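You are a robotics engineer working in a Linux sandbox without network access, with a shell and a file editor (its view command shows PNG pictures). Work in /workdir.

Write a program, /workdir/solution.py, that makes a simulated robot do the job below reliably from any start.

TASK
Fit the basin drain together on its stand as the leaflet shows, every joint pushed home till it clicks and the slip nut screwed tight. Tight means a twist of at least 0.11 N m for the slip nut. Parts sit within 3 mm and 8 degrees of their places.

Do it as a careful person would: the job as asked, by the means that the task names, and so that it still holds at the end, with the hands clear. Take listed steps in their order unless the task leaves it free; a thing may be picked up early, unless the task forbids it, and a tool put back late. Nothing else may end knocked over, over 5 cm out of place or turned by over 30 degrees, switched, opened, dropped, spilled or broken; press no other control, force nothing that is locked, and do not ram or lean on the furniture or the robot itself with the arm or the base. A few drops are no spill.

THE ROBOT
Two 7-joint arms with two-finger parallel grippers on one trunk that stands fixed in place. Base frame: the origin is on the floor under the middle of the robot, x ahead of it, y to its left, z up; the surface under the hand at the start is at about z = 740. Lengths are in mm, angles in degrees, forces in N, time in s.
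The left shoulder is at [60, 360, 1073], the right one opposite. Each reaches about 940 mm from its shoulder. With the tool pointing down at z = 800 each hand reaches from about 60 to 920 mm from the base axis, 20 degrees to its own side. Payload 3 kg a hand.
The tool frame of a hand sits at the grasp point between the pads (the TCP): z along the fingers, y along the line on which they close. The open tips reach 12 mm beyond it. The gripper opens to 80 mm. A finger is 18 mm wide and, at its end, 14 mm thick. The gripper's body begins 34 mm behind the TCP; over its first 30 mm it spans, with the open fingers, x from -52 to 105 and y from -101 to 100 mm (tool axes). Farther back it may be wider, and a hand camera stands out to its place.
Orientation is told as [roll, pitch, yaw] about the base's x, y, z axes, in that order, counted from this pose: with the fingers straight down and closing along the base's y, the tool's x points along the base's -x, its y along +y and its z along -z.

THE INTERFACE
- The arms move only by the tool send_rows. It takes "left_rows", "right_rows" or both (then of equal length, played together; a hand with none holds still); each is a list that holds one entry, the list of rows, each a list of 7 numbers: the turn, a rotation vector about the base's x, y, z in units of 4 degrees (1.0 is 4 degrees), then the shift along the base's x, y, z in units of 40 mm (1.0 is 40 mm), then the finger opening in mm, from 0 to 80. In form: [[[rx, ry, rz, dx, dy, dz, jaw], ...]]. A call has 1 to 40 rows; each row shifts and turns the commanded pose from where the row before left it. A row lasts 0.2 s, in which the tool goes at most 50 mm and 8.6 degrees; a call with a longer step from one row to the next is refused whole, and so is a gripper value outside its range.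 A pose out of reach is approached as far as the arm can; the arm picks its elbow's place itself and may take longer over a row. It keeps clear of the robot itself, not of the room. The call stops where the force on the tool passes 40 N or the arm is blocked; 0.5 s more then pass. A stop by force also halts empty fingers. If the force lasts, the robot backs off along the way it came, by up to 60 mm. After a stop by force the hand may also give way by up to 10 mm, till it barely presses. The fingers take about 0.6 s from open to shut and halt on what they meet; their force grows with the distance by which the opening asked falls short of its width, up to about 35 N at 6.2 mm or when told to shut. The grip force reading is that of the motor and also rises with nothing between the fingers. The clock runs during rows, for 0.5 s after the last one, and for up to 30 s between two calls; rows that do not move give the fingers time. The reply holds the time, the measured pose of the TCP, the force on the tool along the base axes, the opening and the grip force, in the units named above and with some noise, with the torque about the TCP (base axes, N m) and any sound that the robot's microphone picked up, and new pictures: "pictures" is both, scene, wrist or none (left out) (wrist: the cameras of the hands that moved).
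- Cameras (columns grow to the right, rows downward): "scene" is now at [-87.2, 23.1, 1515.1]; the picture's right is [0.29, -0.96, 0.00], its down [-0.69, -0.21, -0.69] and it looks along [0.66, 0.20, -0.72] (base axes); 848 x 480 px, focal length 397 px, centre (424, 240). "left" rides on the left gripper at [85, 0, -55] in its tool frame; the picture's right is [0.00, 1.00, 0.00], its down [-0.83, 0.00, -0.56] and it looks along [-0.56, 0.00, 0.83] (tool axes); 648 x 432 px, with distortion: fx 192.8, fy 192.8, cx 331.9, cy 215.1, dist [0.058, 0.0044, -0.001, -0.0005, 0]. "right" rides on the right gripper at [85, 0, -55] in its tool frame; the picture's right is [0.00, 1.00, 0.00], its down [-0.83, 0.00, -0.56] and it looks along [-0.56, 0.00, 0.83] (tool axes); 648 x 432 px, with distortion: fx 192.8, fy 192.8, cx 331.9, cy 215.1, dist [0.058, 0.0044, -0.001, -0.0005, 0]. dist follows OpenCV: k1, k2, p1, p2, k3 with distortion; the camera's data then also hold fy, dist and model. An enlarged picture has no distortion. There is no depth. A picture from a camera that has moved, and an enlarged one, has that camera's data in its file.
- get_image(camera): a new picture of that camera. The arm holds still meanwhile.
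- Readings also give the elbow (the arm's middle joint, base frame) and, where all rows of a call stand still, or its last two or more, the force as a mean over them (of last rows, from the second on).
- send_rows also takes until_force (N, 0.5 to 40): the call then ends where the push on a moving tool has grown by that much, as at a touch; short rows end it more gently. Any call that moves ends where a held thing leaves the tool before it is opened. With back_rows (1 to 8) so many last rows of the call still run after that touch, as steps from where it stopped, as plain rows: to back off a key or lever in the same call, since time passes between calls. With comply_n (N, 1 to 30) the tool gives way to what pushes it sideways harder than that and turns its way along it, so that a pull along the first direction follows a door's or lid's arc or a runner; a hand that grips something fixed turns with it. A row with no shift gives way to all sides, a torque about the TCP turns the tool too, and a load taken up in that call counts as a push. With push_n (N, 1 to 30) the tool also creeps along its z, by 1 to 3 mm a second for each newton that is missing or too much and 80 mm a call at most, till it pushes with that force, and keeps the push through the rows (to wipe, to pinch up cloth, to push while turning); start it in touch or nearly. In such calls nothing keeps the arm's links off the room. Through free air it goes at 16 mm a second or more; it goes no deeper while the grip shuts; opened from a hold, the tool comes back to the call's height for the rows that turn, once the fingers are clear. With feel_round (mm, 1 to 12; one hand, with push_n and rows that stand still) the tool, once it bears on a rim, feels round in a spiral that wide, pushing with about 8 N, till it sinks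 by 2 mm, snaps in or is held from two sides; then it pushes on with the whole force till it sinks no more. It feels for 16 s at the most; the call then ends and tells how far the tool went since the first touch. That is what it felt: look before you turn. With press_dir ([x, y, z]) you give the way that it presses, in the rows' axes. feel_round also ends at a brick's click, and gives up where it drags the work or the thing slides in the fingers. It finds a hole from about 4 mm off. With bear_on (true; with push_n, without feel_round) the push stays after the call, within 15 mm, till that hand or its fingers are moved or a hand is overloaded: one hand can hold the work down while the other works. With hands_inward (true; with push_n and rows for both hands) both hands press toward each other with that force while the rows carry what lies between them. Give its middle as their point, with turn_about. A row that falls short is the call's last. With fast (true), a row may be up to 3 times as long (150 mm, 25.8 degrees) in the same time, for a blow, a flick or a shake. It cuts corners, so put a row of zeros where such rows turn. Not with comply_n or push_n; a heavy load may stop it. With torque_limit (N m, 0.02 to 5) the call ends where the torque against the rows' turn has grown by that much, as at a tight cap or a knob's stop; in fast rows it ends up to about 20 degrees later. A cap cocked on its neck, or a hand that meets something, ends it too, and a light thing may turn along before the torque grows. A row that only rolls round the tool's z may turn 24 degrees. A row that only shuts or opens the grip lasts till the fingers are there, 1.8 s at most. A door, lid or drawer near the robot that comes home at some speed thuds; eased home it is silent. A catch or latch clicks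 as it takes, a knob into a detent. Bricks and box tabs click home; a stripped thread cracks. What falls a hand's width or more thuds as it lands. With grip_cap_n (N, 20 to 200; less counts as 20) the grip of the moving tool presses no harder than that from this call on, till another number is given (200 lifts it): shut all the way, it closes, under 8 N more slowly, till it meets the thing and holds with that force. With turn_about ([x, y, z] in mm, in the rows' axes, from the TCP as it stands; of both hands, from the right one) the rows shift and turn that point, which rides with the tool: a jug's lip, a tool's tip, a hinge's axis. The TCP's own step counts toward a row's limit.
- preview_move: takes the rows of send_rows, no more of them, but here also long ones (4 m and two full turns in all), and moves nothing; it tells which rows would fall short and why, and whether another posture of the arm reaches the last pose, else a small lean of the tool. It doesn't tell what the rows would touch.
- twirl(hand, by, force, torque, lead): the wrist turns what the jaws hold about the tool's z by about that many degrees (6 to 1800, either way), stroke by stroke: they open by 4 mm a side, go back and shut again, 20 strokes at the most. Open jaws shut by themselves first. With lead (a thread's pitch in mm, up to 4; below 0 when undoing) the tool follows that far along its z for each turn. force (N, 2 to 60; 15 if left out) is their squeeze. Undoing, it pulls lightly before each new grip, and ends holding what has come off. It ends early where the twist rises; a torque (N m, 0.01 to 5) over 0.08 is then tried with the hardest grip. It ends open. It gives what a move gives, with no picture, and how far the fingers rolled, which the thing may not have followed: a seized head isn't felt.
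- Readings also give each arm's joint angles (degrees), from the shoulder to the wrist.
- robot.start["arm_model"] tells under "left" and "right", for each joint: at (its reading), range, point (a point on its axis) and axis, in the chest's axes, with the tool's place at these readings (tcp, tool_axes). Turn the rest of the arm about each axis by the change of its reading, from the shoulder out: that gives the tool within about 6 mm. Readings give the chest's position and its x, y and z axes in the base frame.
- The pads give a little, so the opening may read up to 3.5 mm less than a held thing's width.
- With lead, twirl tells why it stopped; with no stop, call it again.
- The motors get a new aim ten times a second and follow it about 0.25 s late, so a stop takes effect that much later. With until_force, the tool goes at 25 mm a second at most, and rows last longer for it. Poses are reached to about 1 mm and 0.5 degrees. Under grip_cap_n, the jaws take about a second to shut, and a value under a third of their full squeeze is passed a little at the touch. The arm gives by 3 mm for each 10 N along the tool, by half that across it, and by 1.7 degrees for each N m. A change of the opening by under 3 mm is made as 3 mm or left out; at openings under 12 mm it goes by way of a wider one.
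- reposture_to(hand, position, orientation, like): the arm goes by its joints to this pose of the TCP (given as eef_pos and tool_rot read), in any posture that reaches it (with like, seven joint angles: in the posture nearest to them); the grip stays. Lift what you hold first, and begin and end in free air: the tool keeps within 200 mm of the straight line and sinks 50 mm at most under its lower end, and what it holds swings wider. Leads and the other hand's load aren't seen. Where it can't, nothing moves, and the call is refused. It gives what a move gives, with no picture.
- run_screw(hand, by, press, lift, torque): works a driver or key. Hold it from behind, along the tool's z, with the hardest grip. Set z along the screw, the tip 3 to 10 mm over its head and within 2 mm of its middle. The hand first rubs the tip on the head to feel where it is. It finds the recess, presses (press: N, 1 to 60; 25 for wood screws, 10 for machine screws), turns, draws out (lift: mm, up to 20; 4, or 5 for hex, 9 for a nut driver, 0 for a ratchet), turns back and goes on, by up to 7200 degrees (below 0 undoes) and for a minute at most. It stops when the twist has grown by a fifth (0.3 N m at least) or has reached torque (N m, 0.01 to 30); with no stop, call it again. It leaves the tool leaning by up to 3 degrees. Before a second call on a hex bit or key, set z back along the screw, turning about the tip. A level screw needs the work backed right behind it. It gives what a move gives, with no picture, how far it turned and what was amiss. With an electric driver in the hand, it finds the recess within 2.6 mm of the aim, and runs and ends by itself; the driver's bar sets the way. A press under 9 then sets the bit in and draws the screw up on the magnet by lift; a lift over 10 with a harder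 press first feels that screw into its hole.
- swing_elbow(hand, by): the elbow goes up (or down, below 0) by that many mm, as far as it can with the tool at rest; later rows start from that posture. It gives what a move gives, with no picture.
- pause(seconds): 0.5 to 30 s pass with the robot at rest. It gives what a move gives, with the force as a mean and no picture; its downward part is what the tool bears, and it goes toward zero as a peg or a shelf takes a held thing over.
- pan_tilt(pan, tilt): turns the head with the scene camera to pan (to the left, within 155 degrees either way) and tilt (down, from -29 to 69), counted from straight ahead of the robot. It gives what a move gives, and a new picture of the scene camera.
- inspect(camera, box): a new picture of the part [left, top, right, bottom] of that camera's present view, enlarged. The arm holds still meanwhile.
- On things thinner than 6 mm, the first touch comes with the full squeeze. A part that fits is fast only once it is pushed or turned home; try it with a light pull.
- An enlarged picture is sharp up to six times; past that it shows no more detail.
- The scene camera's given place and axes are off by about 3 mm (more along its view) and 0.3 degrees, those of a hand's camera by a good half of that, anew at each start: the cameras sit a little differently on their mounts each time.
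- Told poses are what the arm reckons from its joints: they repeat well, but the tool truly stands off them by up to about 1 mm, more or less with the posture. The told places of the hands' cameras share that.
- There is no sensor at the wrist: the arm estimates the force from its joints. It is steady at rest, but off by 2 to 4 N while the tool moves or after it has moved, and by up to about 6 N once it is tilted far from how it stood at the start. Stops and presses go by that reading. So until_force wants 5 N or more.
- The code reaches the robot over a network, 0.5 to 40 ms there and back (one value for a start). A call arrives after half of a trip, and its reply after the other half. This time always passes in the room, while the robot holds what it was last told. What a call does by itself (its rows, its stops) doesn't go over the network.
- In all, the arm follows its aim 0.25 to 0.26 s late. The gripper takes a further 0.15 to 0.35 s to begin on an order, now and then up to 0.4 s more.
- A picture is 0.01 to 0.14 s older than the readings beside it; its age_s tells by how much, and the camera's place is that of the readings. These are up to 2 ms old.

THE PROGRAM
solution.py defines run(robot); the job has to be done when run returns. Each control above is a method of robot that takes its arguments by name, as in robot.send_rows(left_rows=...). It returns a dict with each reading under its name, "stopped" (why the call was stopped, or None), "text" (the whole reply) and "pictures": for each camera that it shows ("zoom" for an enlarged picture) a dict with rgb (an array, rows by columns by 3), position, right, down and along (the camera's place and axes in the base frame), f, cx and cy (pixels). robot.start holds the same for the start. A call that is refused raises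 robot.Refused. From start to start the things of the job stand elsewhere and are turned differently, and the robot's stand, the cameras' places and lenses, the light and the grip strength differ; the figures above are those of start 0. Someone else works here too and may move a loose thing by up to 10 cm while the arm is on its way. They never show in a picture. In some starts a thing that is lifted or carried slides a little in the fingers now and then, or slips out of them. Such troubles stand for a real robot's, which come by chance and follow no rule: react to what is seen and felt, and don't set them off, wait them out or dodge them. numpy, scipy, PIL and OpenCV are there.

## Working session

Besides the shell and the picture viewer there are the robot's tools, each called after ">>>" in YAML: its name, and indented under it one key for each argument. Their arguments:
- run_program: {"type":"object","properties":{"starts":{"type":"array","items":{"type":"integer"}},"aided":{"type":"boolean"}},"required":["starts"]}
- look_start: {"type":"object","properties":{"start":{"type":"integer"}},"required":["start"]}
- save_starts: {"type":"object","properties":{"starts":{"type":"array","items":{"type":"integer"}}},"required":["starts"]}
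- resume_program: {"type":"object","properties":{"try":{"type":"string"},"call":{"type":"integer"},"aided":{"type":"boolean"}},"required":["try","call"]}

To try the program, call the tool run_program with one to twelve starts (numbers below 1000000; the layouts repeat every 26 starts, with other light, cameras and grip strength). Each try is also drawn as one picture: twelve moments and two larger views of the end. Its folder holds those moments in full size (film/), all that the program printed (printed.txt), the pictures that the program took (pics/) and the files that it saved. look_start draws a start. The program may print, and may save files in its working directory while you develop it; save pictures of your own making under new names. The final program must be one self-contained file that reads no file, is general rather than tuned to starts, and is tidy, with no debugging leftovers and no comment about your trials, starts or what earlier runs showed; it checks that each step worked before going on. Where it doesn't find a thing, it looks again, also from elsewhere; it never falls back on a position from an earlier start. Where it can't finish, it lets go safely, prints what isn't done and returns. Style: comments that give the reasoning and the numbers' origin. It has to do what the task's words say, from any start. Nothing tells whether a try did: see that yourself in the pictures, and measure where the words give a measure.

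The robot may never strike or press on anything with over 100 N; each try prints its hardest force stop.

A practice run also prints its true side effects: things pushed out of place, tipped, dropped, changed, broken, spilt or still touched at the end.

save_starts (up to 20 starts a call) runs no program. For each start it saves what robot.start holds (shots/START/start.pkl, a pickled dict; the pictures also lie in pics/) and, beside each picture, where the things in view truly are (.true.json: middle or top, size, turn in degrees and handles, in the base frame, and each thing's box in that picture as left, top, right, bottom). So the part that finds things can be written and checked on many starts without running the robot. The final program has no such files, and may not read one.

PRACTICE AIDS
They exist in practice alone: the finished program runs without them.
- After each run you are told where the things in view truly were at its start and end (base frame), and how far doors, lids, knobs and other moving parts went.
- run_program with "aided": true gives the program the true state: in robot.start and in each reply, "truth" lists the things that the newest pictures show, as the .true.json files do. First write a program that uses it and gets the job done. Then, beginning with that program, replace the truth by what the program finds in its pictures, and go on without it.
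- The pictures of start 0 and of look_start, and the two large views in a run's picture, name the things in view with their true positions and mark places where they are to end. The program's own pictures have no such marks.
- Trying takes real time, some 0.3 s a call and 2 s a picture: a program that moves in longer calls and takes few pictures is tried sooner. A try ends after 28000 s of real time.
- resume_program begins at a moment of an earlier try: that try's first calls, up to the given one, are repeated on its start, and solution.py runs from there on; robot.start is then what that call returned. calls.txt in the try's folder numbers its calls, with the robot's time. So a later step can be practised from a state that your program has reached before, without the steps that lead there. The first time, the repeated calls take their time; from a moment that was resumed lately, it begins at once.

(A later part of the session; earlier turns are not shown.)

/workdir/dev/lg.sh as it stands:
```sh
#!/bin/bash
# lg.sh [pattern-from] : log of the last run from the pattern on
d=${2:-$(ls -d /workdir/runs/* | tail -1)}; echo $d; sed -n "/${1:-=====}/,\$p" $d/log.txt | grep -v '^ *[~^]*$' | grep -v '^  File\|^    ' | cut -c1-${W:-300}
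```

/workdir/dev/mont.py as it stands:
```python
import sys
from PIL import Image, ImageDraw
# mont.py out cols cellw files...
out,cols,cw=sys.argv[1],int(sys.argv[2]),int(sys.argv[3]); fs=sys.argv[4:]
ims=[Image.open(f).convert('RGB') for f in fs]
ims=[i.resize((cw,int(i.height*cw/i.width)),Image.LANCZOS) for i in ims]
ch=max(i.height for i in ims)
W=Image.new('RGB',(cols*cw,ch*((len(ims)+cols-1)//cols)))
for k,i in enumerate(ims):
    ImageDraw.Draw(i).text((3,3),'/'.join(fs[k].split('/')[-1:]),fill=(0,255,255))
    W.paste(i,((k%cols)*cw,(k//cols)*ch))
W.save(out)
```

>>> run_program:
  starts: [30,36,27,37,40,49]
  aided: true

```text
start 30: the program ran to its end; ended at 652 s after 375 calls; force stops 0; side effects: none; picture: runs/023_start30/film.png
truly, at the start (base frame, mm): drain stand middle [744.0, 171.0, 763.0], turned -88.0 degrees; chrome tailpiece middle [765.0, 448.0, 795.0], turned -174.0 degrees; medium drain pipe middle [663.0, 556.0, 764.0], turned 147.0 degrees; sanitary tee middle [872.0, 476.0, 768.0], turned 109.0 degrees; long drain pipe middle [577.0, -93.0, 764.0], turned 128.0 degrees; drain trap middle [732.0, -144.0, 769.0], turned -176.0 degrees; trap adapter middle [596.0, 291.0, 763.0], turned 117.0 degrees; slip nut middle [626.0, 398.0, 748.0], turned 145.0 degrees; short drain pipe middle [594.0, 47.0, 764.0], turned 102.0 degrees; test cap middle [575.0, 542.0, 750.0], turned -84.0 degrees
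truly, at the end (base frame, mm): drain stand middle [746.0, 177.0, 763.0], turned -89.0 degrees; chrome tailpiece middle [757.0, 100.0, 892.0], turned 76.0 degrees; medium drain pipe middle [744.0, 279.0, 807.0], turned -103.0 degrees; sanitary tee middle [746.0, 263.0, 883.0], turned -83.0 degrees; long drain pipe middle [754.0, 186.0, 890.0], turned -173.0 degrees; drain trap middle [792.0, 65.0, 823.0], turned -98.0 degrees; trap adapter middle [754.0, 76.0, 862.0], turned 145.0 degrees; slip nut middle [756.0, 91.0, 880.0], turned -19.0 degrees; short drain pipe middle [594.0, 47.0, 764.0], turned 102.0 degrees; test cap middle [575.0, 542.0, 750.0], turned -84.0 degrees
Stopped, as the stand is not where it was.  Not done: tighten the slip nut; fit the short pipe; fit the cap
284 the slip nut is not on its thread; 291 the slip nut is not on its thread; 334 the fingers did not close on the part; 343 the stand is not where it was; 350 the stand is not where it was; 357 the s

start 36: the program ran to its end; ended at 517 s after 272 calls; force stops 0; side effects: none; picture: runs/023_start36/film.png
truly, at the start (base frame, mm): drain stand middle [768.0, 233.0, 763.0], turned -97.0 degrees; chrome tailpiece middle [769.0, 465.0, 795.0], turned -137.0 degrees; medium drain pipe middle [548.0, 551.0, 764.0], turned 56.0 degrees; sanitary tee middle [665.0, 503.0, 768.0], turned 2.0 degrees; long drain pipe middle [622.0, 15.0, 764.0], turned -20.0 degrees; drain trap middle [791.0, -81.0, 769.0], turned 160.0 degrees; trap adapter middle [571.0, 256.0, 763.0], turned 143.0 degrees; slip nut middle [855.0, 532.0, 748.0], turned 113.0 degrees; short drain pipe middle [593.0, 163.0, 764.0], turned 166.0 degrees; test cap middle [624.0, 650.0, 750.0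], turned 28.0 degrees
truly, at the end (base frame, mm): drain stand middle [767.0, 236.0, 763.0], turned -97.0 degrees; chrome tailpiece middle [769.0, 465.0, 795.0], turned -137.0 degrees; medium drain pipe middle [779.0, 338.0, 807.0], turned -97.0 degrees; sanitary tee middle [777.0, 321.0, 882.0], turned -97.0 degrees; long drain pipe middle [767.0, 245.0, 889.0], turned 173.0 degrees; drain trap middle [727.0, -82.0, 769.0], turned 157.0 degrees; trap adapter middle [571.0, 256.0, 763.0], turned 143.0 degrees; slip nut middle [855.0, 532.0, 748.0], turned 113.0 degrees; short drain pipe middle [593.0, 163.0, 764.0], turned 166.0 degrees; test cap middle [624.0, 650.0, 750.0], turned 28.0 degrees; lead plug middle [617.0, -429.0, 746.0], turned -90.0 degrees; lead plug middle [578.0, -479.0, 746.0], turned -90.0 degrees
Stopped, as the trap is not where it was.  Not done: fit the trap; fit the adapter; fit the tailpiece; fit the slip nut; tighten the slip nut; fit the short pipe; fit the cap
115 the long pipe did not go home; 144 the long pipe did not go home; 207 the trap is not where it was; 214 the trap is not where it was; 227 the trap is not where it was; 240 the trap is not where it

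start 27: the program ran to its end; ended at 742 s after 442 calls; force stops 0; side effects: none; picture: runs/023_start27/film.png
truly, at the start (base frame, mm): drain stand middle [754.0, 287.0, 763.0], turned -84.0 degrees; chrome tailpiece middle [588.0, 522.0, 795.0], turned 72.0 degrees; medium drain pipe middle [693.0, 536.0, 764.0], turned -23.0 degrees; sanitary tee middle [808.0, 553.0, 768.0], turned -36.0 degrees; long drain pipe middle [582.0, 30.0, 764.0], turned -136.0 degrees; drain trap middle [774.0, -23.0, 769.0], turned -175.0 degrees; trap adapter middle [571.0, 360.0, 763.0], turned -67.0 degrees; slip nut middle [654.0, 679.0, 748.0], turned -38.0 degrees; short drain pipe middle [577.0, 166.0, 764.0], turned 102.0 degrees
truly, at the end (base frame, mm): drain stand middle [746.0, 276.0, 763.0], turned -82.0 degrees; chrome tailpiece middle [765.0, 136.0, 910.0], turned -164.0 degrees; medium drain pipe middle [732.0, 378.0, 807.0], turned -65.0 degrees; sanitary tee middle [734.0, 361.0, 882.0], turned -82.0 degrees; long drain pipe middle [744.0, 284.0, 889.0], turned -172.0 degrees; drain trap middle [756.0, 180.0, 839.0], turned -174.0 degrees; trap adapter middle [763.0, 135.0, 872.0], turned 77.0 degrees; slip nut middle [764.0, 136.0, 891.0], turned 106.0 degrees; short drain pipe middle [732.0, 378.0, 948.0], turned 83.0 degrees; test cap middle [732.0, 378.0, 971.0], turned -137.0 degrees; lead plug middle [578.0, -429.0, 746.0], turned -90.0 degrees; lead plug middle [617.0, -379.0, 746.0], turned -90.0 degrees

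start 37: the program ran to its end; ended at 298 s after 195 calls; force stops 0; side effects: drain arm on the floor; picture: runs/023_start37/film.png
truly, at the start (base frame, mm): drain stand middle [831.0, 182.0, 763.0], turned -112.0 degrees; chrome tailpiece middle [765.0, 441.0, 795.0], turned 156.0 degrees; medium drain pipe middle [632.0, 345.0, 778.0], turned -74.0 degrees; sanitary tee middle [707.0, 574.0, 768.0], turned 109.0 degrees; long drain pipe middle [632.0, 9.0, 764.0], turned 22.0 degrees; drain trap middle [798.0, -139.0, 769.0], turned -149.0 degrees; trap adapter middle [658.0, 253.0, 763.0], turned -81.0 degrees; slip nut middle [897.0, 447.0, 748.0], turned 111.0 degrees; short drain pipe middle [627.0, 125.0, 764.0], turned -123.0 degrees; test cap middle [668.0, 423.0, 750.0], turned 83.0 degrees
truly, at the end (base frame, mm): drain stand middle [831.0, 181.0, 763.0], turned -111.0 degrees; chrome tailpiece middle [765.0, 441.0, 795.0], turned 156.0 degrees; medium drain pipe middle [868.0, 277.0, 807.0], turned 99.0 degrees; sanitary tee middle [862.0, 261.0, 882.0], turned -111.0 degrees; long drain pipe middle [301.0, 29.0, 24.0], turned -55.0 degrees; drain trap middle [798.0, -139.0, 769.0], turned -149.0 degrees; trap adapter middle [658.0, 253.0, 763.0], turned -81.0 degrees; slip nut middle [897.0, 447.0, 748.0], turned 111.0 degrees; short drain pipe middle [627.0, 125.0, 764.0], turned -123.0 degrees; test cap middle [668.0, 423.0, 750.0], turned 83.0 degrees
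Stopped, as the long pipe is nowhere to be seen.  Not done: fit the long pipe; fit the trap; fit the adapter; fit the tailpiece; fit the slip nut; tighten the slip nut; fit the short pipe; fit the cap
58 the fingers did not close on the part; 96 the long pipe is not where it was; 110 the long pipe is nowhere to be seen; 122 the long pipe is nowhere to be seen; 134 the long pipe is nowhere to be see

start 40: the program ran to its end; ended at 239 s after 150 calls; force stops 0; side effects: none; picture: runs/023_start40/film.png
truly, at the start (base frame, mm): drain stand middle [805.0, 220.0, 763.0], turned -103.0 degrees; chrome tailpiece middle [696.0, 508.0, 795.0], turned 91.0 degrees; medium drain pipe middle [595.0, 420.0, 764.0], turned 117.0 degrees; sanitary tee middle [806.0, 543.0, 768.0], turned -76.0 degrees; long drain pipe middle [621.0, 8.0, 790.0], turned -99.0 degrees; drain trap middle [781.0, -105.0, 769.0], turned -180.0 degrees; trap adapter middle [647.0, 213.0, 763.0], turned -99.0 degrees; slip nut middle [651.0, 327.0, 748.0], turned 114.0 degrees; short drain pipe middle [652.0, 102.0, 764.0], turned 163.0 degrees; test cap middle [661.0, 617.0, 750.0], turned 166.0 degrees
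truly, at the end (base frame, mm): drain stand middle [805.0, 221.0, 763.0], turned -103.0 degrees; chrome tailpiece middle [696.0, 508.0, 795.0], turned 91.0 degrees; medium drain pipe middle [828.0, 320.0, 807.0], turned -117.0 degrees; sanitary tee middle [824.0, 304.0, 882.0], turned -103.0 degrees; long drain pipe middle [621.0, 8.0, 790.0], turned -99.0 degrees; drain trap middle [781.0, -105.0, 769.0], turned -180.0 degrees; trap adapter middle [647.0, 213.0, 763.0], turned -99.0 degrees; slip nut middle [651.0, 327.0, 748.0], turned 114.0 degrees; short drain pipe middle [652.0, 102.0, 764.0], turned 163.0 degrees; test cap middle [661.0, 617.0, 750.0], turned 166.0 degrees
Stopped, as the long pipe is not where it was.  Not done: fit the long pipe; fit the trap; fit the adapter; fit the tailpiece; fit the slip nut; tighten the slip nut; fit the short pipe; fit the cap
97 the long pipe is not where it was; 104 the long pipe is not where it was; 111 the long pipe is not where it was; 118 the long pipe is not where it was; 125 the long pipe is not where it was; 132 th

start 49: the program ran to its end; ended at 565 s after 333 calls; force stops 0; side effects: none; picture: runs/023_start49/film.png
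truly, at the start (base frame, mm): drain stand middle [768.0, 183.0, 763.0], turned -82.0 degrees; chrome tailpiece middle [666.0, 534.0, 795.0], turned -83.0 degrees; medium drain pipe middle [706.0, 636.0, 764.0], turned 107.0 degrees; sanitary tee middle [748.0, 435.0, 795.0], turned -25.0 degrees; long drain pipe middle [589.0, -53.0, 764.0], turned -29.0 degrees; drain trap middle [753.0, -117.0, 769.0], turned 176.0 degrees; trap adapter middle [645.0, 473.0, 763.0], turned -90.0 degrees; slip nut middle [819.0, 540.0, 748.0], turned 41.0 degrees; short drain pipe middle [610.0, 177.0, 764.0], turned -145.0 degrees; test cap middle [615.0, 273.0, 750.0], turned 75.0 degrees
truly, at the end (base frame, mm): drain stand middle [759.0, 176.0, 763.0], turned -83.0 degrees; chrome tailpiece middle [604.0, -220.0, 795.0], turned 31.0 degrees; medium drain pipe middle [747.0, 278.0, 807.0], turned -83.0 degrees; sanitary tee middle [749.0, 261.0, 882.0], turned -83.0 degrees; long drain pipe middle [758.0, 184.0, 889.0], turned -173.0 degrees; drain trap middle [768.0, 79.0, 839.0], turned -174.0 degrees; trap adapter middle [775.0, 35.0, 872.0], turned -145.0 degrees; slip nut middle [819.0, 540.0, 748.0], turned 41.0 degrees; short drain pipe middle [610.0, 177.0, 764.0], turned -145.0 degrees; test cap middle [615.0, 273.0, 750.0], turned 75.0 degrees
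Stopped, as the tailpiece did not go home.  Not done: fit the tailpiece; fit the slip nut; tighten the slip nut; fit the short pipe; fit the cap
176 the adapter did not go home; 220 the tailpiece did not go home; 235 the tailpiece did not go home; 250 the tailpiece did not go home; 263 the tailpiece did not go home; 276 the tailpiece did not g
```

```bash
cd /workdir/dev; W=250 ./lg.sh "===== tee" ../runs/023_start30 | grep -v ' repo ' | grep 'push_n\|until\|====\|settle\|TROUBLE\|plan\|search' | head -64 | cut -c1-240
```

```text
===== tee call 34 cpu 14
search tailpiece m0.00  0.3s
plan tee ('left', 'cost 6.3', 'hold', array([ -0.7,   2.8, -46.8]), 'z', array([ 0.2, -0.9,  0.3]), 'q', array([  1.,  50.,  -4.,  80., -23.,  43.,  31.]), array([595.3, 187.5, 768.3])) 2.2s
search tee m0.72 [871.7 479.3 768.6] err[-0.3  3.3  0.6] 1.2s
  45 send l t83 {'until_force': 14} [832.7 447.4 771.4] [ 15.4 -14.4  14.9] F [-1.2  0.4  0.8] w77.1  tee [872, 476, 768] y109.0 t90 | stan [744, 171, 763] y-88.0 t0
settle tee v048 e0.70 moved [ 0.5  1.3 -0.2] [ 0.5  0.4 -0.2] [872.4 480.3 808.4] err[ 0.4  4.3 40.4] yaw108.7
settle tee v052 e0.68 moved [-2.1  0.3  0.4] [0.5 0.4 0.2] [593.1 170.6 810.3] err[-278.9 -305.4   42.3] yaw-90.0
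  54 send l t99 {'until_force': 5} [645.9 188.8 771.6] [ 15.2 -14.4 176. ] F [-1.1  0.9 -1.2] w54.7 ['stopped in row 9 (left hand): FORCE'] tee [872, 476, 768] y109.0 t90 | stan [744, 171, 763] y-88.0 t0
plan tee ('right', 'cost 3.0', 'hold', array([ 0. ,  2.6, 54.5]), 'z', array([-0. , -0.9, -0.5]), 'q', array([ 62.,  39., -10., 102., -41.,  28.,  90.]), array([ 580.1, -211.2,  795. ])) 1.6s
search tee m0.72 [603.  170.5 768.7] err[-269.  -305.5    0.7] 1.1s
  65 send r t121 {'until_force': 14} [548.6 188.3 771.5] [  0.1 -30.1  -0.6] F [2.1 0.1 2. ] w77.1  tee [872, 476, 768] y109.0 t90 | stan [744, 171, 763] y-88.0 t0
settle tee v068 e0.77 moved [ 0.  -1.   0.5] [ 0.2 -0.2 -0.8] [602.3 170.2 808.9] err[-269.7 -305.8   40.9] yaw-91.3
settle tee v072 e0.78 moved [ 0.   0.6 -0.3] [ 0.3 -0.5 -0. ] [ 596.  -219.   836.6] err[-276.  -695.    68.6] yaw-29.9
  74 send r t133 {'until_force': 5} [ 582.4 -209.8  846.7] [ 2.5 61.1 62.4] F [0.8 1.  2.7] w56.2 ['stopped in row 9 (right hand): FORCE'] tee [872, 476, 768] y109.0 t90 | stan [744, 171, 763] y-88.0 t0
plan tee ('left', 'cost 0.1', 'hold', array([-0.7,  0.4, 55.9]), 'z', array([ 0.2, -0.1, -1. ]), 'q', array([ 46.,  37.,   1.,  90.,   5.,  39., -17.]), None) 0.5s
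search tee m0.71 [ 595.8 -219.7  794.5] err[-276.2 -695.7   26.5] 1.1s
  84 send l t151 {'until_force': 14} [ 579.3 -210.7  849.4] [  0.6 -14.9 -60.5] F [-0.3  0.6  0.1] w76.8  tee [872, 476, 768] y109.0 t90 | stan [744, 171, 763] y-88.0 t0
settle tee v088 e0.74 moved [0.6 0.1 0.8] [-0.1  0.1 -0. ] [ 596.1 -219.6  835.9] err[-275.9 -695.6   67.9] yaw-30.3
settle stand v092 e0.76 moved [-0.7 -2.5 -1.2] [ 0.1  0.  -0.1] [743.8 172.8 762.2] err[-0.2  1.8 -0.8] yaw-88.1
settle stand v093 e0.66 moved [-0.5  0.  -1.2] [ 0. -0.  0.] [743.3 172.8 762.3] err[-0.7  1.8 -0.7] yaw-88.1
settle tee v095 e0.79 moved [-0.4  0.5 -0.2] [ 0.2 -0.1  0. ] [739.9 258.2 921.1] err[-132.1 -217.8  153.1] yaw-87.9
  99 send l t169 {'until_force': 6} [740.5 276.  938.7] [   0.   -15.4 -117.9] F [-2.   1.6  0.4] w56.2 ['stopped in row 14 (left hand): FORCE'] tee [741, 257, 883] y-88.0 t0 | stan [744, 172, 763] y-88.0 t0
  102 send l t172 {'push_n': 18} [740.9 275.9 938.4] [   0.   -15.1 -118.2] F [-2.1  0.9 16.7] w56.2  tee [741, 257, 883] y-88.0 t0 | stan [744, 172, 763] y-88.0 t0
  103 send l t174 {'push_n': 30} [741.  276.3 937.3] [   0.2  -14.9 -118.3] F [-10.9   3.3  27.9] w56.2 ['heard: snap'] tee [741, 257, 882] y-88.0 t0 | stan [744, 172, 763] y-88.0 t0
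  104 send l t176 {'push_n': 1} [740.8 276.3 937.3] [   0.2  -14.9 -118.2] F [-0.7  3.1  1.5] w56.2  tee [741, 257, 882] y-88.0 t0 | stan [744, 172, 763] y-88.0 t0
===== long pipe call 106 cpu 27
search tailpiece m0.49 [764.6 449.7 794.9] err[-0.4  1.7 -0.1] 0.4s
plan long pipe ('right', 'cost 0.1', 'hold', array([  0. ,   2.9, -37.8]), 'z', array([-0. , -1. ,  0.3]), 'q', array([ 24.,  17.,   3., 141.,  11.,   8., -20.]), None) 0.2s
search long pipe m0.85 [579.7 -90.9 763.5] err[ 2.7  2.1 -0.5] 0.2s
  116 send r t194 {'until_force': 14} [ 550.1 -114.5  766. ] [  0.  -14.8  37.5] F [0.9 0.3 1.2] w68.4  long [577, -93, 764] y128.0 t90 | stan [744, 172, 763] y-88.0 t0
settle long pipe v119 e0.82 moved [0.  0.1 0.4] [-0.2  0.   0.6] [579.3 -91.1 803.8] err[ 2.3  1.9 39.8] yaw127.9
settle stand v125 e0.70 moved [ 0.4  0.3 -1.1] [ 0.1 -0.1  0.1] [743.8 173.1 762.3] err[-0.2  1.1 -0.7] yaw-88.0
  127 send l t210 {'until_force': 14} [740.3 276.3 931.4] [   0.2  -15.2 -118.1] F [-0.9  0.4  1.3] w76.4  long [577, -93, 764] y128.0 t90 | stan [744, 172, 763] y-88.0 t0
settle stand v133 e0.58 moved [-0.5  0.4 -1.9] [-0.3  0.1  0.1] [743.5 173.7 762.1] err[-0.5  1.7 -0.9] yaw-88.0
settle long pipe v135 e0.84 moved [ 0.   0.7 -0.2] [0.6 0.  0. ] [743.9 143.6 888.4] err[-0.1  3.6 -0.6] yaw-178.0
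  137 send r t225 {'until_force': 6} [746.5 129.6 891.2] [-15.5 -13.9  95.7] F [2.1 0.7 0.5] w47.1 ['stopped in row 9 (right hand): FORCE'] long [745, 165, 889] y-179.0 t90 | stan [744, 172, 763] y-88.0 t0
  138 send r t244 {'push_n': 8, 'feel_round': 5} [744.1 149.1 894.5] [-16.  -12.8  95.8] F [ 1.3 -8.  -0.5] w47.1 ['the right tool went since the first touch: [-2.1, 4.4, 3.9]'] long [743, 184, 891] y175.0 t92 | stan [744, 177, 763] y-88.0 
  139 send r t246 {'push_n': 18} [745.4 154.  892.1] [-16.  -12.7  95.8] F [  1.3 -17.4  -4.7] w47.1 ['heard: snap'] long [745, 189, 889] y-178.0 t90 | stan [745, 180, 764] y-88.0 t0
  140 send r t248 {'push_n': 1} [743.6 147.4 892.1] [-16.  -12.8  95.6] F [ 5.8 -2.3 -4.5] w47.1  long [743, 182, 889] y-178.0 t90 | stan [743, 174, 764] y-88.0 t0
===== trap call 146 cpu 32
search tailpiece m0.49 [766.7 449.4 794.9] err[ 1.7  1.4 -0.1] 0.4s
plan trap ('left', 'cost 4.0', 'hold', array([ 7.8, -8.2, -3.4]), 'z', array([0.1, 0.9, 0.4]), 'q', array([ 34.,  52.,  -3.,  78., -10.,  28., -46.]), array([592.8, -95.9, 768.3])) 1.0s
search trap m0.73 [ 732.5 -141.6  768.7] err[ 0.5  2.4 -0.3] 1.1s
  156 send l t277 {'until_force': 14} [773.9 -74.  776.2] [ 22.6  -6.9 -88.9] F [-0.3  0.5  1.3] w77.1  trap [732, -144, 769] y-176.0 t90 | stan [743, 174, 763] y-88.0 t0
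settle trap v159 e0.70 moved [-0.2 -0.7 -0.3] [ 0.4 -0.1 -0.1] [ 731.6 -142.8  807.1] err[ 0.6  2.2 -0.9] yaw-86.1
settle trap v161 e0.70 moved [ 0.6 -0.2  0.3] [-0.  -0.4 -0.2] [ 630.1 -174.9  811.2] err[1.1 2.1 0.2] yaw-30.4
  163 send l t286 {'until_force': 5} [ 597.5 -102.1  776.5] [ 21.9  -6.9 -32.5] F [-0.9  0.6 -0.5] w55.9 ['stopped in row 8 (left hand): FORCE'] trap [630, -177, 769] y-119.0 t90 | stan [743, 174, 763] y-88.0 t0
plan trap ('right', 'cost 1.3', 'hold', array([ 6.7, -8. ,  3.3]), 'z', array([ 0.3,  0.9, -0.4]), 'q', array([  37.,   36.,   -3.,  100.,  -25.,   61., -103.]), None) 0.3s
search trap m0.64 [ 628.2 -176.4  768.3] err[-1.8  0.6  0.3] 1.1s
  173 send r t306 {'until_force': 14} [597.  -97.6 776.4] [ 23.4  13.6 156.7] F [1.6 0.6 2.8] w77.1  trap [630, -177, 768] y-119.0 t90 | stan [743, 174, 763] y-88.0 t0
settle trap v176 e0.79 moved [0.4 0.  0.4] [0.2 0.2 0.1] [ 628.8 -176.8  808.2] err[-1.2  1.2  0.2] yaw-29.3
settle stand v182 e0.68 moved [-0.3  2.  -0. ] [ 0.1 -0.1 -0.5] [742.3 175.5 763.3] err[-0.7  1.5  0.3] yaw-88.4
  184 send l t325 {'until_force': 14} [740.  278.4 930.5] [  -0.1  -14.8 -133.8] F [-0.6  2.4  1.7] w76.8  trap [391, -283, 1105] y84.0 t105 | stan [743, 174, 763] y-88.0 t0
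settle stand v188 e0.68 moved [ 2.7 -0.3 -1.3] [-0.  -0.   0.3] [745.4 175.2 762.3] err[ 2.4  1.2 -0.7] yaw-88.2
settle trap v190 e0.71 moved [-0.2 -0.2 -0.2] [ 0.2 -0.2 -0.1] [750.2  39.7 838.1] err[1.2 1.7 0.1] yaw-88.0
  193 send r t339 {'until_force': 6} [738.9 129.2 892.2] [-68.    5.7  78.1] F [5.2 1.1 2. ] w55.9 ['stopped in row 6 (right hand): FORCE'] trap [749, 62, 838] y153.0 t90 | stan [743, 174, 763] y-88.0 t0
  194 send r t342 {'push_n': 8, 'feel_round': 5} [738.8 145.3 892.4] [-68.3   5.6  76.9] F [ 4.8 -1.8  1.2] w55.5 ['the right tool went since the first touch: [-0.7, 15.5, 0.4]', 'stopped in row 5 (right hand): it sank and bears again, or i
  195 send r t344 {'push_n': 18} [740.7 152.2 892.1] [-68.5   6.   76.3] F [  2.  -16.4   2.3] w55.5  trap [749, 84, 838] y179.0 t90 | stan [745, 182, 763] y-88.0 t0
  196 send r t347 {'push_n': 30} [742.4 160.4 892.2] [-69.    5.9  75.5] F [ -1.1 -28.1   4.7] w55.5 ['heard: snap'] trap [751, 91, 839] y-179.0 t90 | stan [747, 188, 763] y-87.0 t0
  197 send r t349 {'push_n': 1} [740.1 152.1 892.4] [-68.9   5.4  76.3] F [ 6.2 -2.4 -0.8] w55.5  trap [748, 83, 839] y-179.0 t90 | stan [745, 180, 764] y-87.0 t0
===== adapter call 204 cpu 47
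search tailpiece m0.49 [764.8 448.5 794.9] err[-0.2  0.5 -0.1] 0.3s
plan adapter ('left', 'cost 0.4', 'hold', array([-0.,  0., 37.]), 'z', array([ 0., -0., -1.]), 'q', array([  7.,  18.,   0., 129.,   0.,  33., -23.]), None) 0.3s
search adapter m0.79 [595.9 292.4 762.6] err[-0.1  1.4 -0.4] 0.4s
```

```bash
cd /workdir/dev; W=250 ./lg.sh "===== adapter" ../runs/023_start30 | grep -v ' repo \|^search\|^survey' | grep 'push_n\|until\|====\|settle\|TROUBLE\|plan\|torque\|nut' | head -44 | cut -c1-230; python3 mont.py m.png 3 600 $(ls ../runs/023_start30/v2[3-9]*.jpg | tail -n +1 | head -12); ls ../runs/023_start30/v2[3-9]*.jpg | wc -l
```

```text
===== adapter call 204 cpu 47
plan adapter ('left', 'cost 0.4', 'hold', array([-0.,  0., 37.]), 'z', array([ 0., -0., -1.]), 'q', array([  7.,  18.,   0., 129.,   0.,  33., -23.]), None) 0.3s
  213 send l t374 {'until_force': 14} [596.  292.  777.1] [  0.1  -0.1 -29.8] F [-0.5  0.5  1.1] w74.1  adap [596, 291, 763] y117.0 t0 | stan [744, 177, 763] y-88.0 t0
settle adapter v216 e0.80 moved [-0.2  0.2  0.2] [-0. -0. -0.] [595.4 292.5 802.6] err[-0.6  1.5 39.6] yaw0.1
settle stand v220 e0.58 moved [-0.7  3.6  0.5] [0.2 0.1 0. ] [744.9 178.8 763.6] err[0.9 1.8 0.6] yaw-88.1
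settle adapter v222 e0.79 moved [ 0.   0.  -0.1] [-0.3  0.4 -0. ] [749.6  38.  910.5] err[ 153.6 -253.   147.5] yaw92.0
  224 send l t389 {'until_force': 6} [749.8  37.7 887.9] [-0.1 -0.6 62.1] F [-1.2  0.9  1.2] w54.0 ['stopped in row 15 (left hand): FORCE'] adap [749, 36, 874] y-151.0 t0 | stan [744, 177, 763] y-88.0 t0
  225 send l t391 {'push_n': 18} [750.1  37.3 885.2] [ 0.  -0.6 62.2] F [-3.9 -0.7 18. ] w54.0 ['heard: snap'] adap [749, 36, 872] y-151.0 t1 | stan [744, 177, 763] y-88.0 t0
  226 send l t393 {'push_n': 1} [749.9  37.4 885.6] [ 0.1 -0.5 62.1] F [ 0.1 -3.2  0.2] w54.0  adap [749, 36, 872] y-151.0 t1 | stan [744, 177, 764] y-88.0 t0
===== tailpiece call 228 cpu 50
plan tailpiece ('left', 'cost 0.0', 'hold', array([ 0.,  0., 28.]), 'z', array([-0., -0., -1.]), 'q', array([  -7.,   38.,   -0.,   87.,   -0.,   55., -172.]), None) 0.3s
  238 send l t412 {'until_force': 14} [764.  449.3 821.9] [   0.2    0.  -164.9] F [0.  0.6 1.7] w52.1  tail [765, 448, 795] y-174.0 t0 | stan [744, 177, 763] y-88.0 t0
settle tailpiece v241 e0.80 moved [ 0.1 -0.1  0.4] [-0.2  0.3 -0. ] [764.5 449.9 835.4] err[-1.5  1.9  0.4] yaw-0.0
settle stand v245 e0.61 moved [ 0.2 -0.3  1.4] [0.2 0.  0. ] [745.1 178.5 764.6] err[1.1 1.5 1.6] yaw-88.1
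settle tailpiece v247 e0.80 moved [ 0.3 -0.2 -0.1] [-0.3 -0.4 -0. ] [750.4  37.8 972.6] err[ 0.4  1.8 -0.4] yaw-28.1
  250 send l t430 {'until_force': 6} [749.4  37.  937.4] [ -0.1  -0.3 167. ] F [-1.5  0.5  2. ] w31.5  tail [750, 35, 910] y157.0 t0 | stan [744, 177, 763] y-88.0 t0
===== slip nut call 252 cpu 53
plan slip nut ('left', 'cost 0.2', 'hold', array([-0., -0., 18.]), 'z', array([ 0.,  0., -1.]), 'q', array([ -4.,  24.,   0., 124.,   0.,  33.,  56.]), None) 0.2s
  262 send l t448 {'until_force': 14} [625.7 400.3 758. ] [ 0.2 -0.2 60. ] F [-0.9  0.6 -2.3] w73.3  slip [626, 398, 748] y145.0 t0 | stan [744, 177, 763] y-88.0 t0
settle slip nut v265 e0.80 moved [0.  0.8 0.4] [-0.   0.2 -0. ] [624.8 400.5 787.8] err[-0.2  2.5 -0.2] yaw-0.0
settle stand v269 e0.58 moved [-0.2 -0.9 -1.1] [0.  0.1 0.1] [745.1 177.7 762.4] err[ 1.1  0.7 -0.6] yaw-88.1
settle slip nut v271 e0.80 moved [-0.2  0.8  0. ] [-0.2  0.2  0. ] [750.6  38.2 994.1] err[0.6 1.2 0.1] yaw-133.3
  273 send l t463 {'until_force': 6} [750.8  36.3 969.7] [  0.3  -0.3 -73.3] F [-2.  -0.7  0. ] w51.7 ['stopped in row 13 (left hand): FORCE'] slip [750, 36, 979] y11.0 t0 | stan [744, 177, 763] y-88.0 t0
  274 send l t482 {'push_n': 8, 'feel_round': 5} [750.9  28.7 928.9] [  0.3   0.5 -72.7] F [-2.1  0.9  7.1] w51.7 ['the left tool went since the first touch: [0.7, -7.6, -2.2]', 'heard: pop, pop'] slip [750, 28, 919] y12.0 t1 | st
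===== tighten call 276 cpu 55
settle stand v284 e0.45 moved [ 2.4 -1.7 -1.8] [ 0.1 -0.1 -0.5] [746.6 175.9 761.5] err[ 0.6 -1.1 -1.5] yaw-88.5
settle slip nut v284 e0.26 moved [ 0.1 -0.1 -0.6] [ 0. -0. -0.] [750.1  35.2 895.1] err[ 0.1  6.2 -0.9] yaw-88.5
settle slip nut v284 e0.27 moved [ 0.1 -0.   2.3] [ 0. -0. -0.] [750.1  35.2 894.7] err[ 0.1  6.2 -1.3] yaw-88.5
settle slip nut v284 e0.23 moved [ 0.1 -0.   1. ] [0. 0. 0.] [750.1  35.2 890.2] err[ 0.1  6.2 -5.8] yaw-88.5
TROUBLE 284 the slip nut is not on its thread
settle stand v291 e0.44 moved [ 0.7 -1.4 -0.4] [ 0.  -0.1 -0. ] [747.2 174.5 763. ] err[ 1.2 -2.5 -0. ] yaw-88.6
settle slip nut v291 e0.26 moved [ 0.2 -0.1  0.4] [ 0. -0.  0.] [750.7  33.8 897.7] err[0.7 4.8 1.7] yaw-88.6
settle slip nut v291 e0.23 moved [0.  0.  2.5] [-0. -0. -0.] [750.5  34.  896.6] err[0.5 5.  0.6] yaw-88.6
settle slip nut v291 e0.20 moved [-0.1 -0.1 -0.3] [0. 0. 0.] [750.4  33.8 890.5] err[ 0.4  4.8 -5.5] yaw-88.6
TROUBLE 291 the slip nut is not on its thread
settle stand v298 e0.46 moved [-0.7 -1.7  0.3] [ 0.1 -0.   0. ] [746.6 172.8 763.7] err[ 0.6 -4.2  0.7] yaw-88.5
settle slip nut v298 e0.21 moved [ 0.1 -0.2 -0.2] [ 0. -0.  0.] [750.1  31.9 897.7] err[0.1 2.9 1.7] yaw-88.5
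settle slip nut v298 e0.48 moved [ 0.3 -0.5 -8.3] [0.1 0.  0. ] [750.3  31.7 886.4] err[ 0.3  2.7 -9.6] yaw-88.5
settle slip nut v298 e0.39 moved [ 0.3 -0.3 -5.4] [0.1 0.  0. ] [750.3  31.9 886. ] err[  0.3   2.9 -10. ] yaw-88.5
nut down 11.6
  300 send r t522 {'until_force': 14} [750.6  26.1 900.1] [  0.2  66.  -74.5] F [ 2.9  1.9 -2.6] w71.4  slip [750, 29, 896] y12.0 t3 | stan [746, 177, 763] y-89.0 t0
  303 send r t527 {'torque_limit': 0.4} [746.4  27.2 901.3] [  -0.8   65.6 -135.6] F [ 4.   1.3 -0.4] w52.1  slip [748, 29, 896] y-48.0 t2 | stan [746, 177, 763] y-89.0 t0
  307 send r t535 {'torque_limit': 0.4} [745.3  26.5 899.7] [   0.1   66.3 -134.9] F [ 4.5  2.2 -0.2] w52.1  slip [748, 30, 896] y-107.0 t1 | stan [746, 177, 763] y-89.0 t0
  311 send r t542 {'torque_limit': 0.4} [745.   27.2 901.3] [   0.1   66.2 -135. ] F [4.2 1.4 3. ] w52.1  slip [747, 29, 896] y-166.0 t2 | stan [746, 177, 763] y-89.0 t0
12
```

View /workdir/dev/m.png

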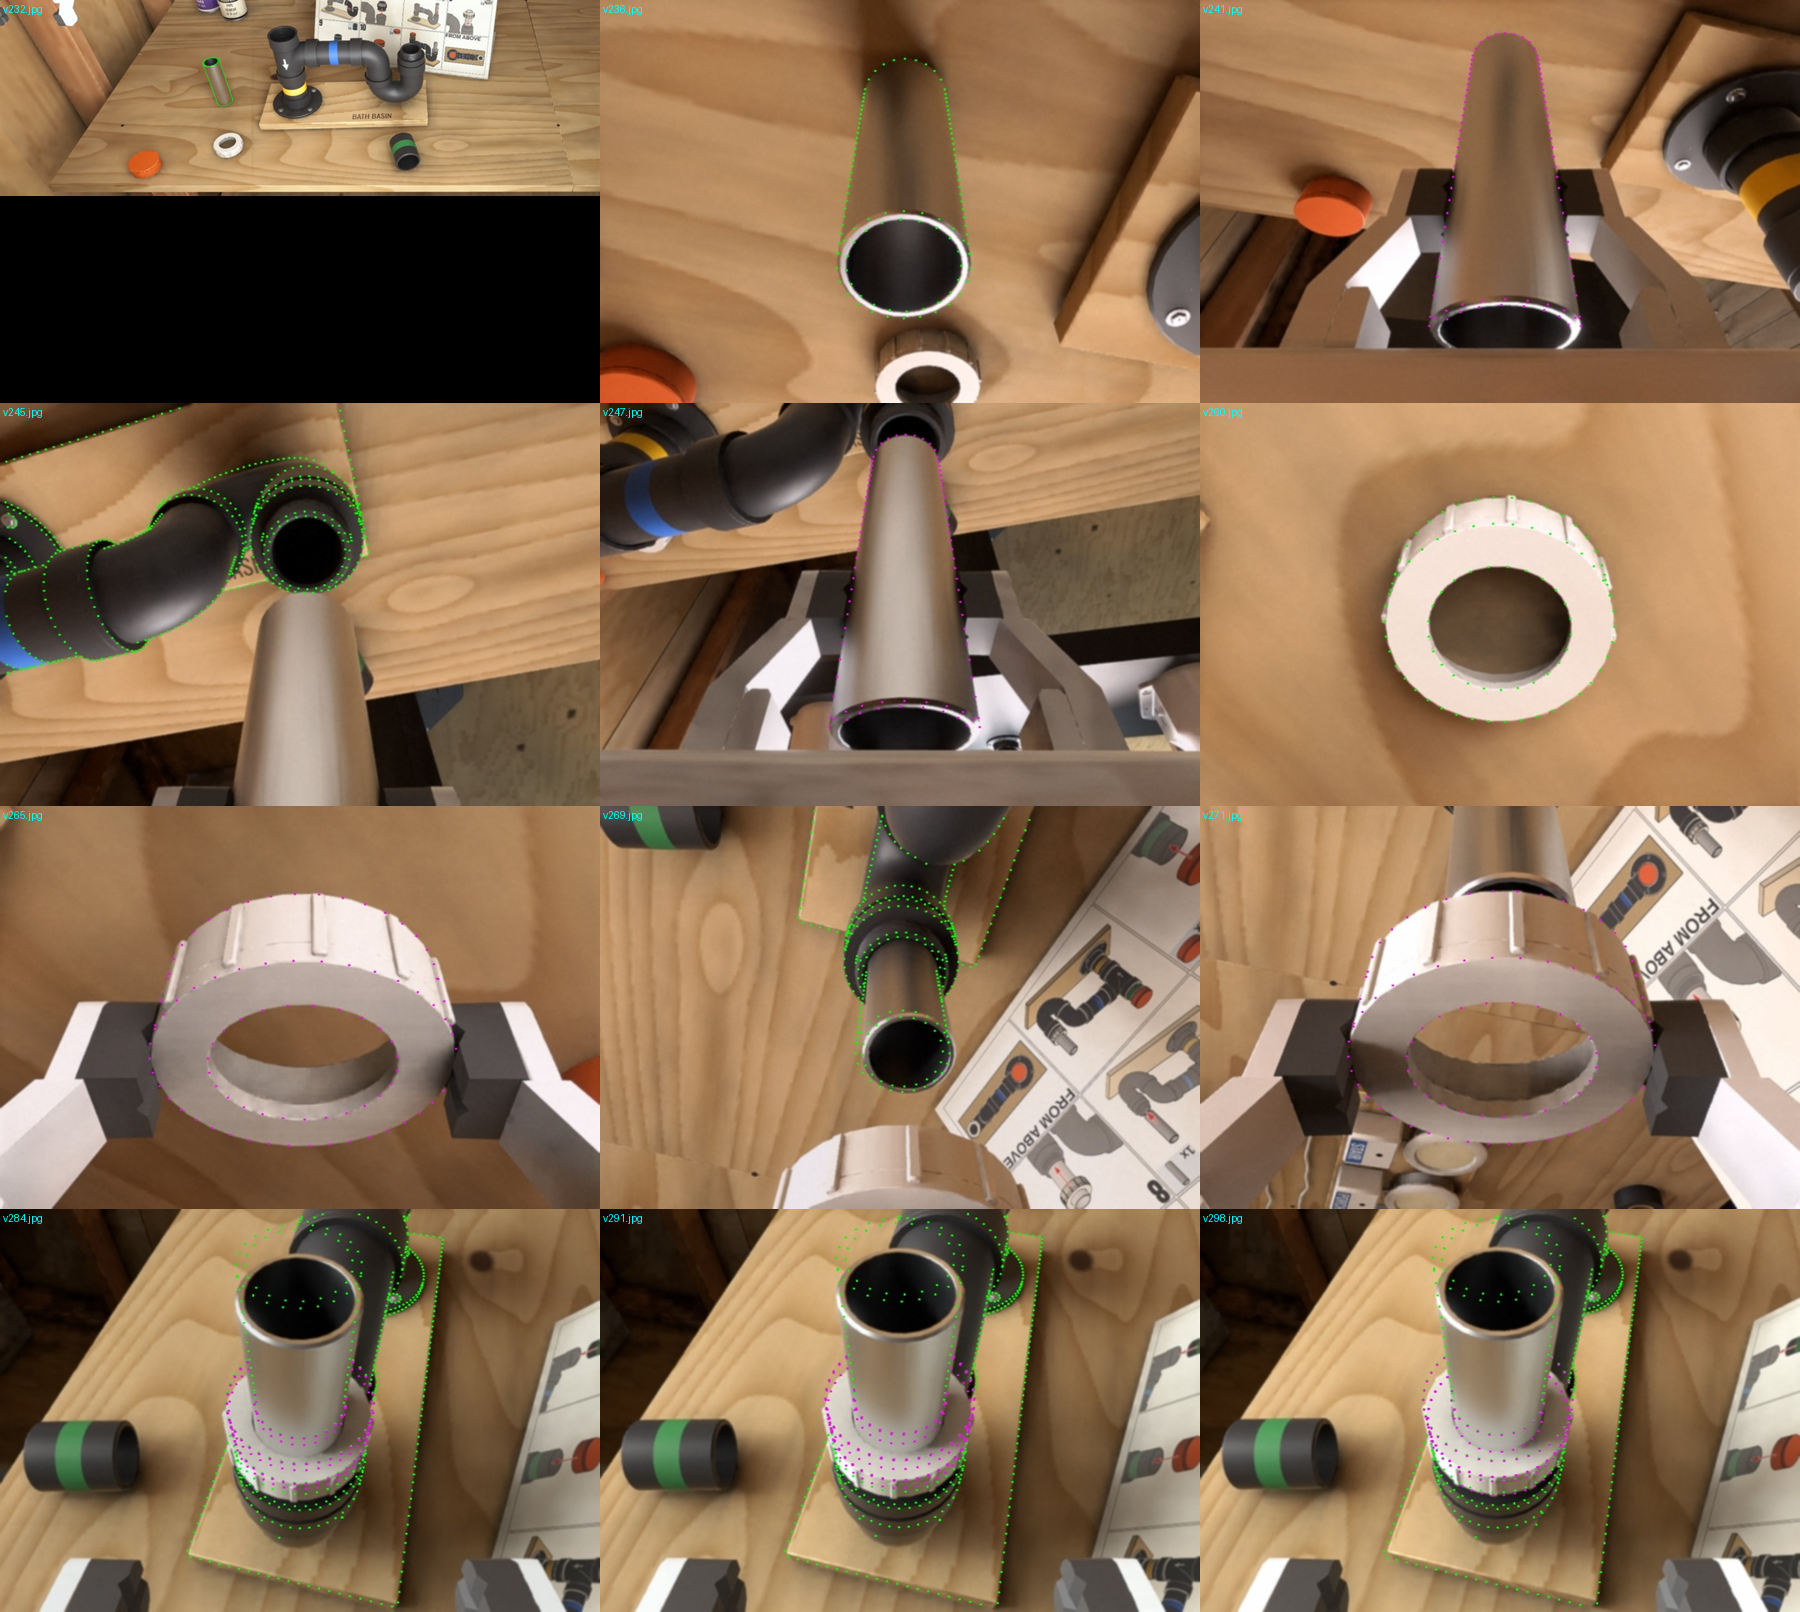

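```bash
cd /workdir/dev; W=250 ./lg.sh "===== long" ../runs/023_start36 | grep -v ' repo \|^survey' | grep 'push_n\|until\|====\|settle\|TROUBLE\|plan\|search' | head -44 | cut -c1-230
```

```text
===== long pipe call 79 cpu 21
plan long pipe ('right', 'cost 0.6', 'hold', array([  0. ,   2.9, -37.8]), 'z', array([-0. , -1. ,  0.3]), 'q', array([ 25.,  28.,   5., 119.,  21.,  23., -61.]), None) 0.2s
search long pipe m0.53 [628.9  31.6 764.5] err[ 6.9 16.6  0.5] 0.1s
  89 send r t139 {'until_force': 14} [615.5  -3.9 766.7] [  0.  -14.8  70.1] F [-0.4  0.8  1.4] w68.0  long [622, 15, 764] y-20.0 t90 | stan [769, 233, 763] y-97.0 t0
settle long pipe v093 e0.60 moved [ 0.9 -0.7 -0.6] [-2.9  1.1 -0.4] [629.6  31.  803.7] err[ 6.6 16.  -0.3] yaw160.1
settle long pipe v093 e0.28 moved [ 1.4  3.4 -4.2] [-3.2  1.2 -0.2] [631.5  38.8 831.9] err[ 8.5 23.8 27.9] yaw160.2
settle long pipe v093 e0.29 moved [ 0.3  2.3 -4. ] [-1.8  0.5  0.7] [631.3  40.4 822.5] err[ 8.3 25.4 18.5] yaw161.1
settle long pipe v093 e0.29 moved [-0.4  0.9 -3.6] [ 0.  -0.1  0.2] [630.6  39.2 813. ] err[ 7.6 24.2  9. ] yaw160.6
settle long pipe v093 e0.27 moved [-0.8  2.  -2. ] [-0.3 -0.1  0.1] [629.5  38.1 804.9] err[ 6.5 23.1  0.9] yaw160.6
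settle long pipe v093 e0.19 moved [-1.2 -1.3 -2. ] [-0.  -0.   0.8] [627.4  30.4 796.1] err[ 4.4 15.4 -7.9] yaw161.4
settle long pipe v093 e0.33 moved [-1.5  4.3 -3.3] [-3.8  0.7  2.1] [629.4  42.1 823.2] err[ 6.4 27.1 19.2] yaw162.5
settle long pipe v093 e0.35 moved [ 0.3  1.3 -3.5] [-5.6  1.7  1. ] [632.2  41.8 813.4] err[ 9.2 26.8  9.4] yaw161.4
settle long pipe v093 e0.59 moved [ 1.3 -0.1 -3.8] [-3.   1.2 -0.9] [633.2  40.7 803.1] err[10.2 25.7 -0.9] yaw159.6
settle long pipe v093 e0.36 moved [ 0.7 -0.1 -0.6] [-1.3  0.5 -0.1] [631.8  38.6 796.6] err[ 8.8 23.6 -7.4] yaw160.4
settle long pipe v093 e0.27 moved [ 0.2  0.1 -1.4] [-0.4  0.1  0.5] [629.7  34.3 787.1] err[  6.7  19.3 -16.9] yaw161.1
settle long pipe v093 e0.30 moved [ 1.4  3.  -5.1] [-6.2  2.4 -0.5] [633.1  43.3 811.7] err[10.1 28.3  7.7] yaw159.9
settle long pipe v093 e0.39 moved [ 1.9 -2.  -1.4] [-2.9  1.5 -2.2] [634.5  41.  805.8] err[11.5 26.   1.8] yaw158.2
settle long pipe v093 e0.41 moved [-1.2 -4.4  5.6] [ 2.3 -0.7 -0.3] [631.6  38.9 802.9] err[ 8.6 23.9 -1.1] yaw160.1
settle long pipe v093 e0.34 moved [-0.1 -0.3  0.3] [ 1.  -0.4  0.1] [631.8  40.8 787.9] err[  8.8  25.8 -16.1] yaw160.6
settle long pipe v093 e0.31 moved [-1.4 -2.8  1.5] [-1.2  0.4  0.3] [629.   33.9 780.3] err[  6.   18.9 -23.7] yaw160.9
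settle long pipe v093 e0.31 moved [ 0.5  1.9 -1.8] [-3.2  0.9  0.8] [627.4  28.1 831.7] err[ 4.4 13.1 27.7] yaw161.2
settle long pipe v093 e0.30 moved [-1.3  3.4 -4.4] [-3.9  0.9  1.5] [626.5  32.3 819.5] err[ 3.5 17.3 15.5] yaw161.9
settle long pipe v093 e0.33 moved [-0.4 -0.6 -0.1] [ 2.4 -0.9  0.5] [627.5  28.6 813.9] err[ 4.5 13.6  9.9] yaw160.9
settle long pipe v093 e0.34 moved [ 1.2  1.8 -2.9] [ 0.6 -0.2  0.3] [628.2  28.9 801.4] err[ 5.2 13.9 -2.6] yaw160.8
settle long pipe v093 e0.22 moved [-1.3 -1.  -0.8] [-0.4  0.1  0.4] [624.2  21.6 794.7] err[ 1.2  6.6 -9.3] yaw161.0
settle long pipe v093 e0.39 moved [-0.8  6.4 -4.3] [-5.8  0.8  3.7] [626.9  35.1 819.5] err[ 3.9 20.1 15.5] yaw164.1
settle long pipe v093 e0.40 moved [ 1.2 -0.6 -6.5] [-8.   2.9 -0.4] [629.9  30.8 807.7] err[ 6.9 15.8  3.7] yaw160.0
settle long pipe v093 e0.60 moved [ 0.9 -0.7 -0.6] [-2.9  1.1 -0.4] [629.6  31.  803.7] err[ 6.6 16.  -0.3] yaw160.1
settle long pipe v093 e0.38 moved [1.3 1.6 0.4] [ 1.3 -0.5  0.3] [629.2  31.2 795. ] err[ 6.2 16.2 -9. ] yaw160.8
settle long pipe v093 e0.39 moved [ 0.3 -0.9  1.4] [-0.8  0.2  0.2] [626.6  24.2 787.3] err[  3.6   9.2 -16.7] yaw160.7
settle long pipe v093 e0.29 moved [ 0.9  3.5 -3.7] [-3.6  0.8  1.1] [629.5  34.7 810.5] err[ 6.5 19.7  6.5] yaw161.5
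settle long pipe v093 e0.45 moved [ 0.6 -5.6  0.8] [-6.1  2.2 -1.2] [630.1  28.3 805.5] err[ 7.1 13.3  1.5] yaw159.1
settle long pipe v093 e0.43 moved [-1.5 -7.7  3.3] [ 0.4 -0.3  0.2] [628.1  26.4 798. ] err[ 5.1 11.4 -6. ] yaw160.6
settle long pipe v093 e0.71 moved [ 1.5 -2.   0.8] [ 2.6 -1.2  0.1] [630.2  30.  785.7] err[  7.2  15.  -18.3] yaw160.6
settle long pipe v093 e0.50 moved [-0.8 -6.7  2.4] [-0.  -0.2  0.3] [626.3  20.9 778.6] err[  3.3   5.9 -25.4] yaw160.8
settle long pipe v093 e0.41 moved [ 1.1  2.4 -2.8] [-3.8  1.1  1. ] [624.8  19.5 828.1] err[ 1.8  4.5 24.1] yaw161.3
settle long pipe v093 e0.37 moved [-0.7  3.2 -4. ] [-4.4  1.   1.8] [623.9  23.1 817.3] err[ 0.9  8.1 13.3] yaw162.2
settle long pipe v093 e0.58 moved [ 2.1 -1.4 -6.2] [-2.7  1.1 -0.4] [626.7  18.7 805.1] err[3.7 3.7 1.1] yaw160.0
settle long pipe v093 e0.38 moved [ 0.9 -0.5 -1.4] [ 0.6 -0.3  0.5] [624.8  17.4 800.2] err[ 1.8  2.4 -3.8] yaw161.0
settle long pipe v093 e0.38 moved [ 1.   0.8 -3.5] [ 0.2 -0.1  0.7] [623.3  14.3 789.4] err[  0.3  -0.7 -14.6] yaw161.3
settle long pipe v093 e0.31 moved [ 0.4  2.5 -3.8] [-6.9  1.7  2.2] [624.9  22.1 817.4] err[ 1.9  7.1 13.4] yaw162.6
settle long pipe v093 e0.52 moved [ 1.7 -2.5 -5.4] [-7.7  2.4  0.8] [627.1  19.8 806.2] err[4.1 4.8 2.2] yaw161.2
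settle long pipe v093 e0.69 moved [-0.1 -3.1  2.6] [ 0.2 -0.3  0.5] [625.4  19.5 804.3] err[2.4 4.5 0.3] yaw160.9
settle long pipe v093 e0.53 moved [ 0.6 -1.6  1.7] [-1.2  0.1  1.2] [625.3  18.8 793.7] err[  2.3   3.8 -10.3] yaw161.7
```

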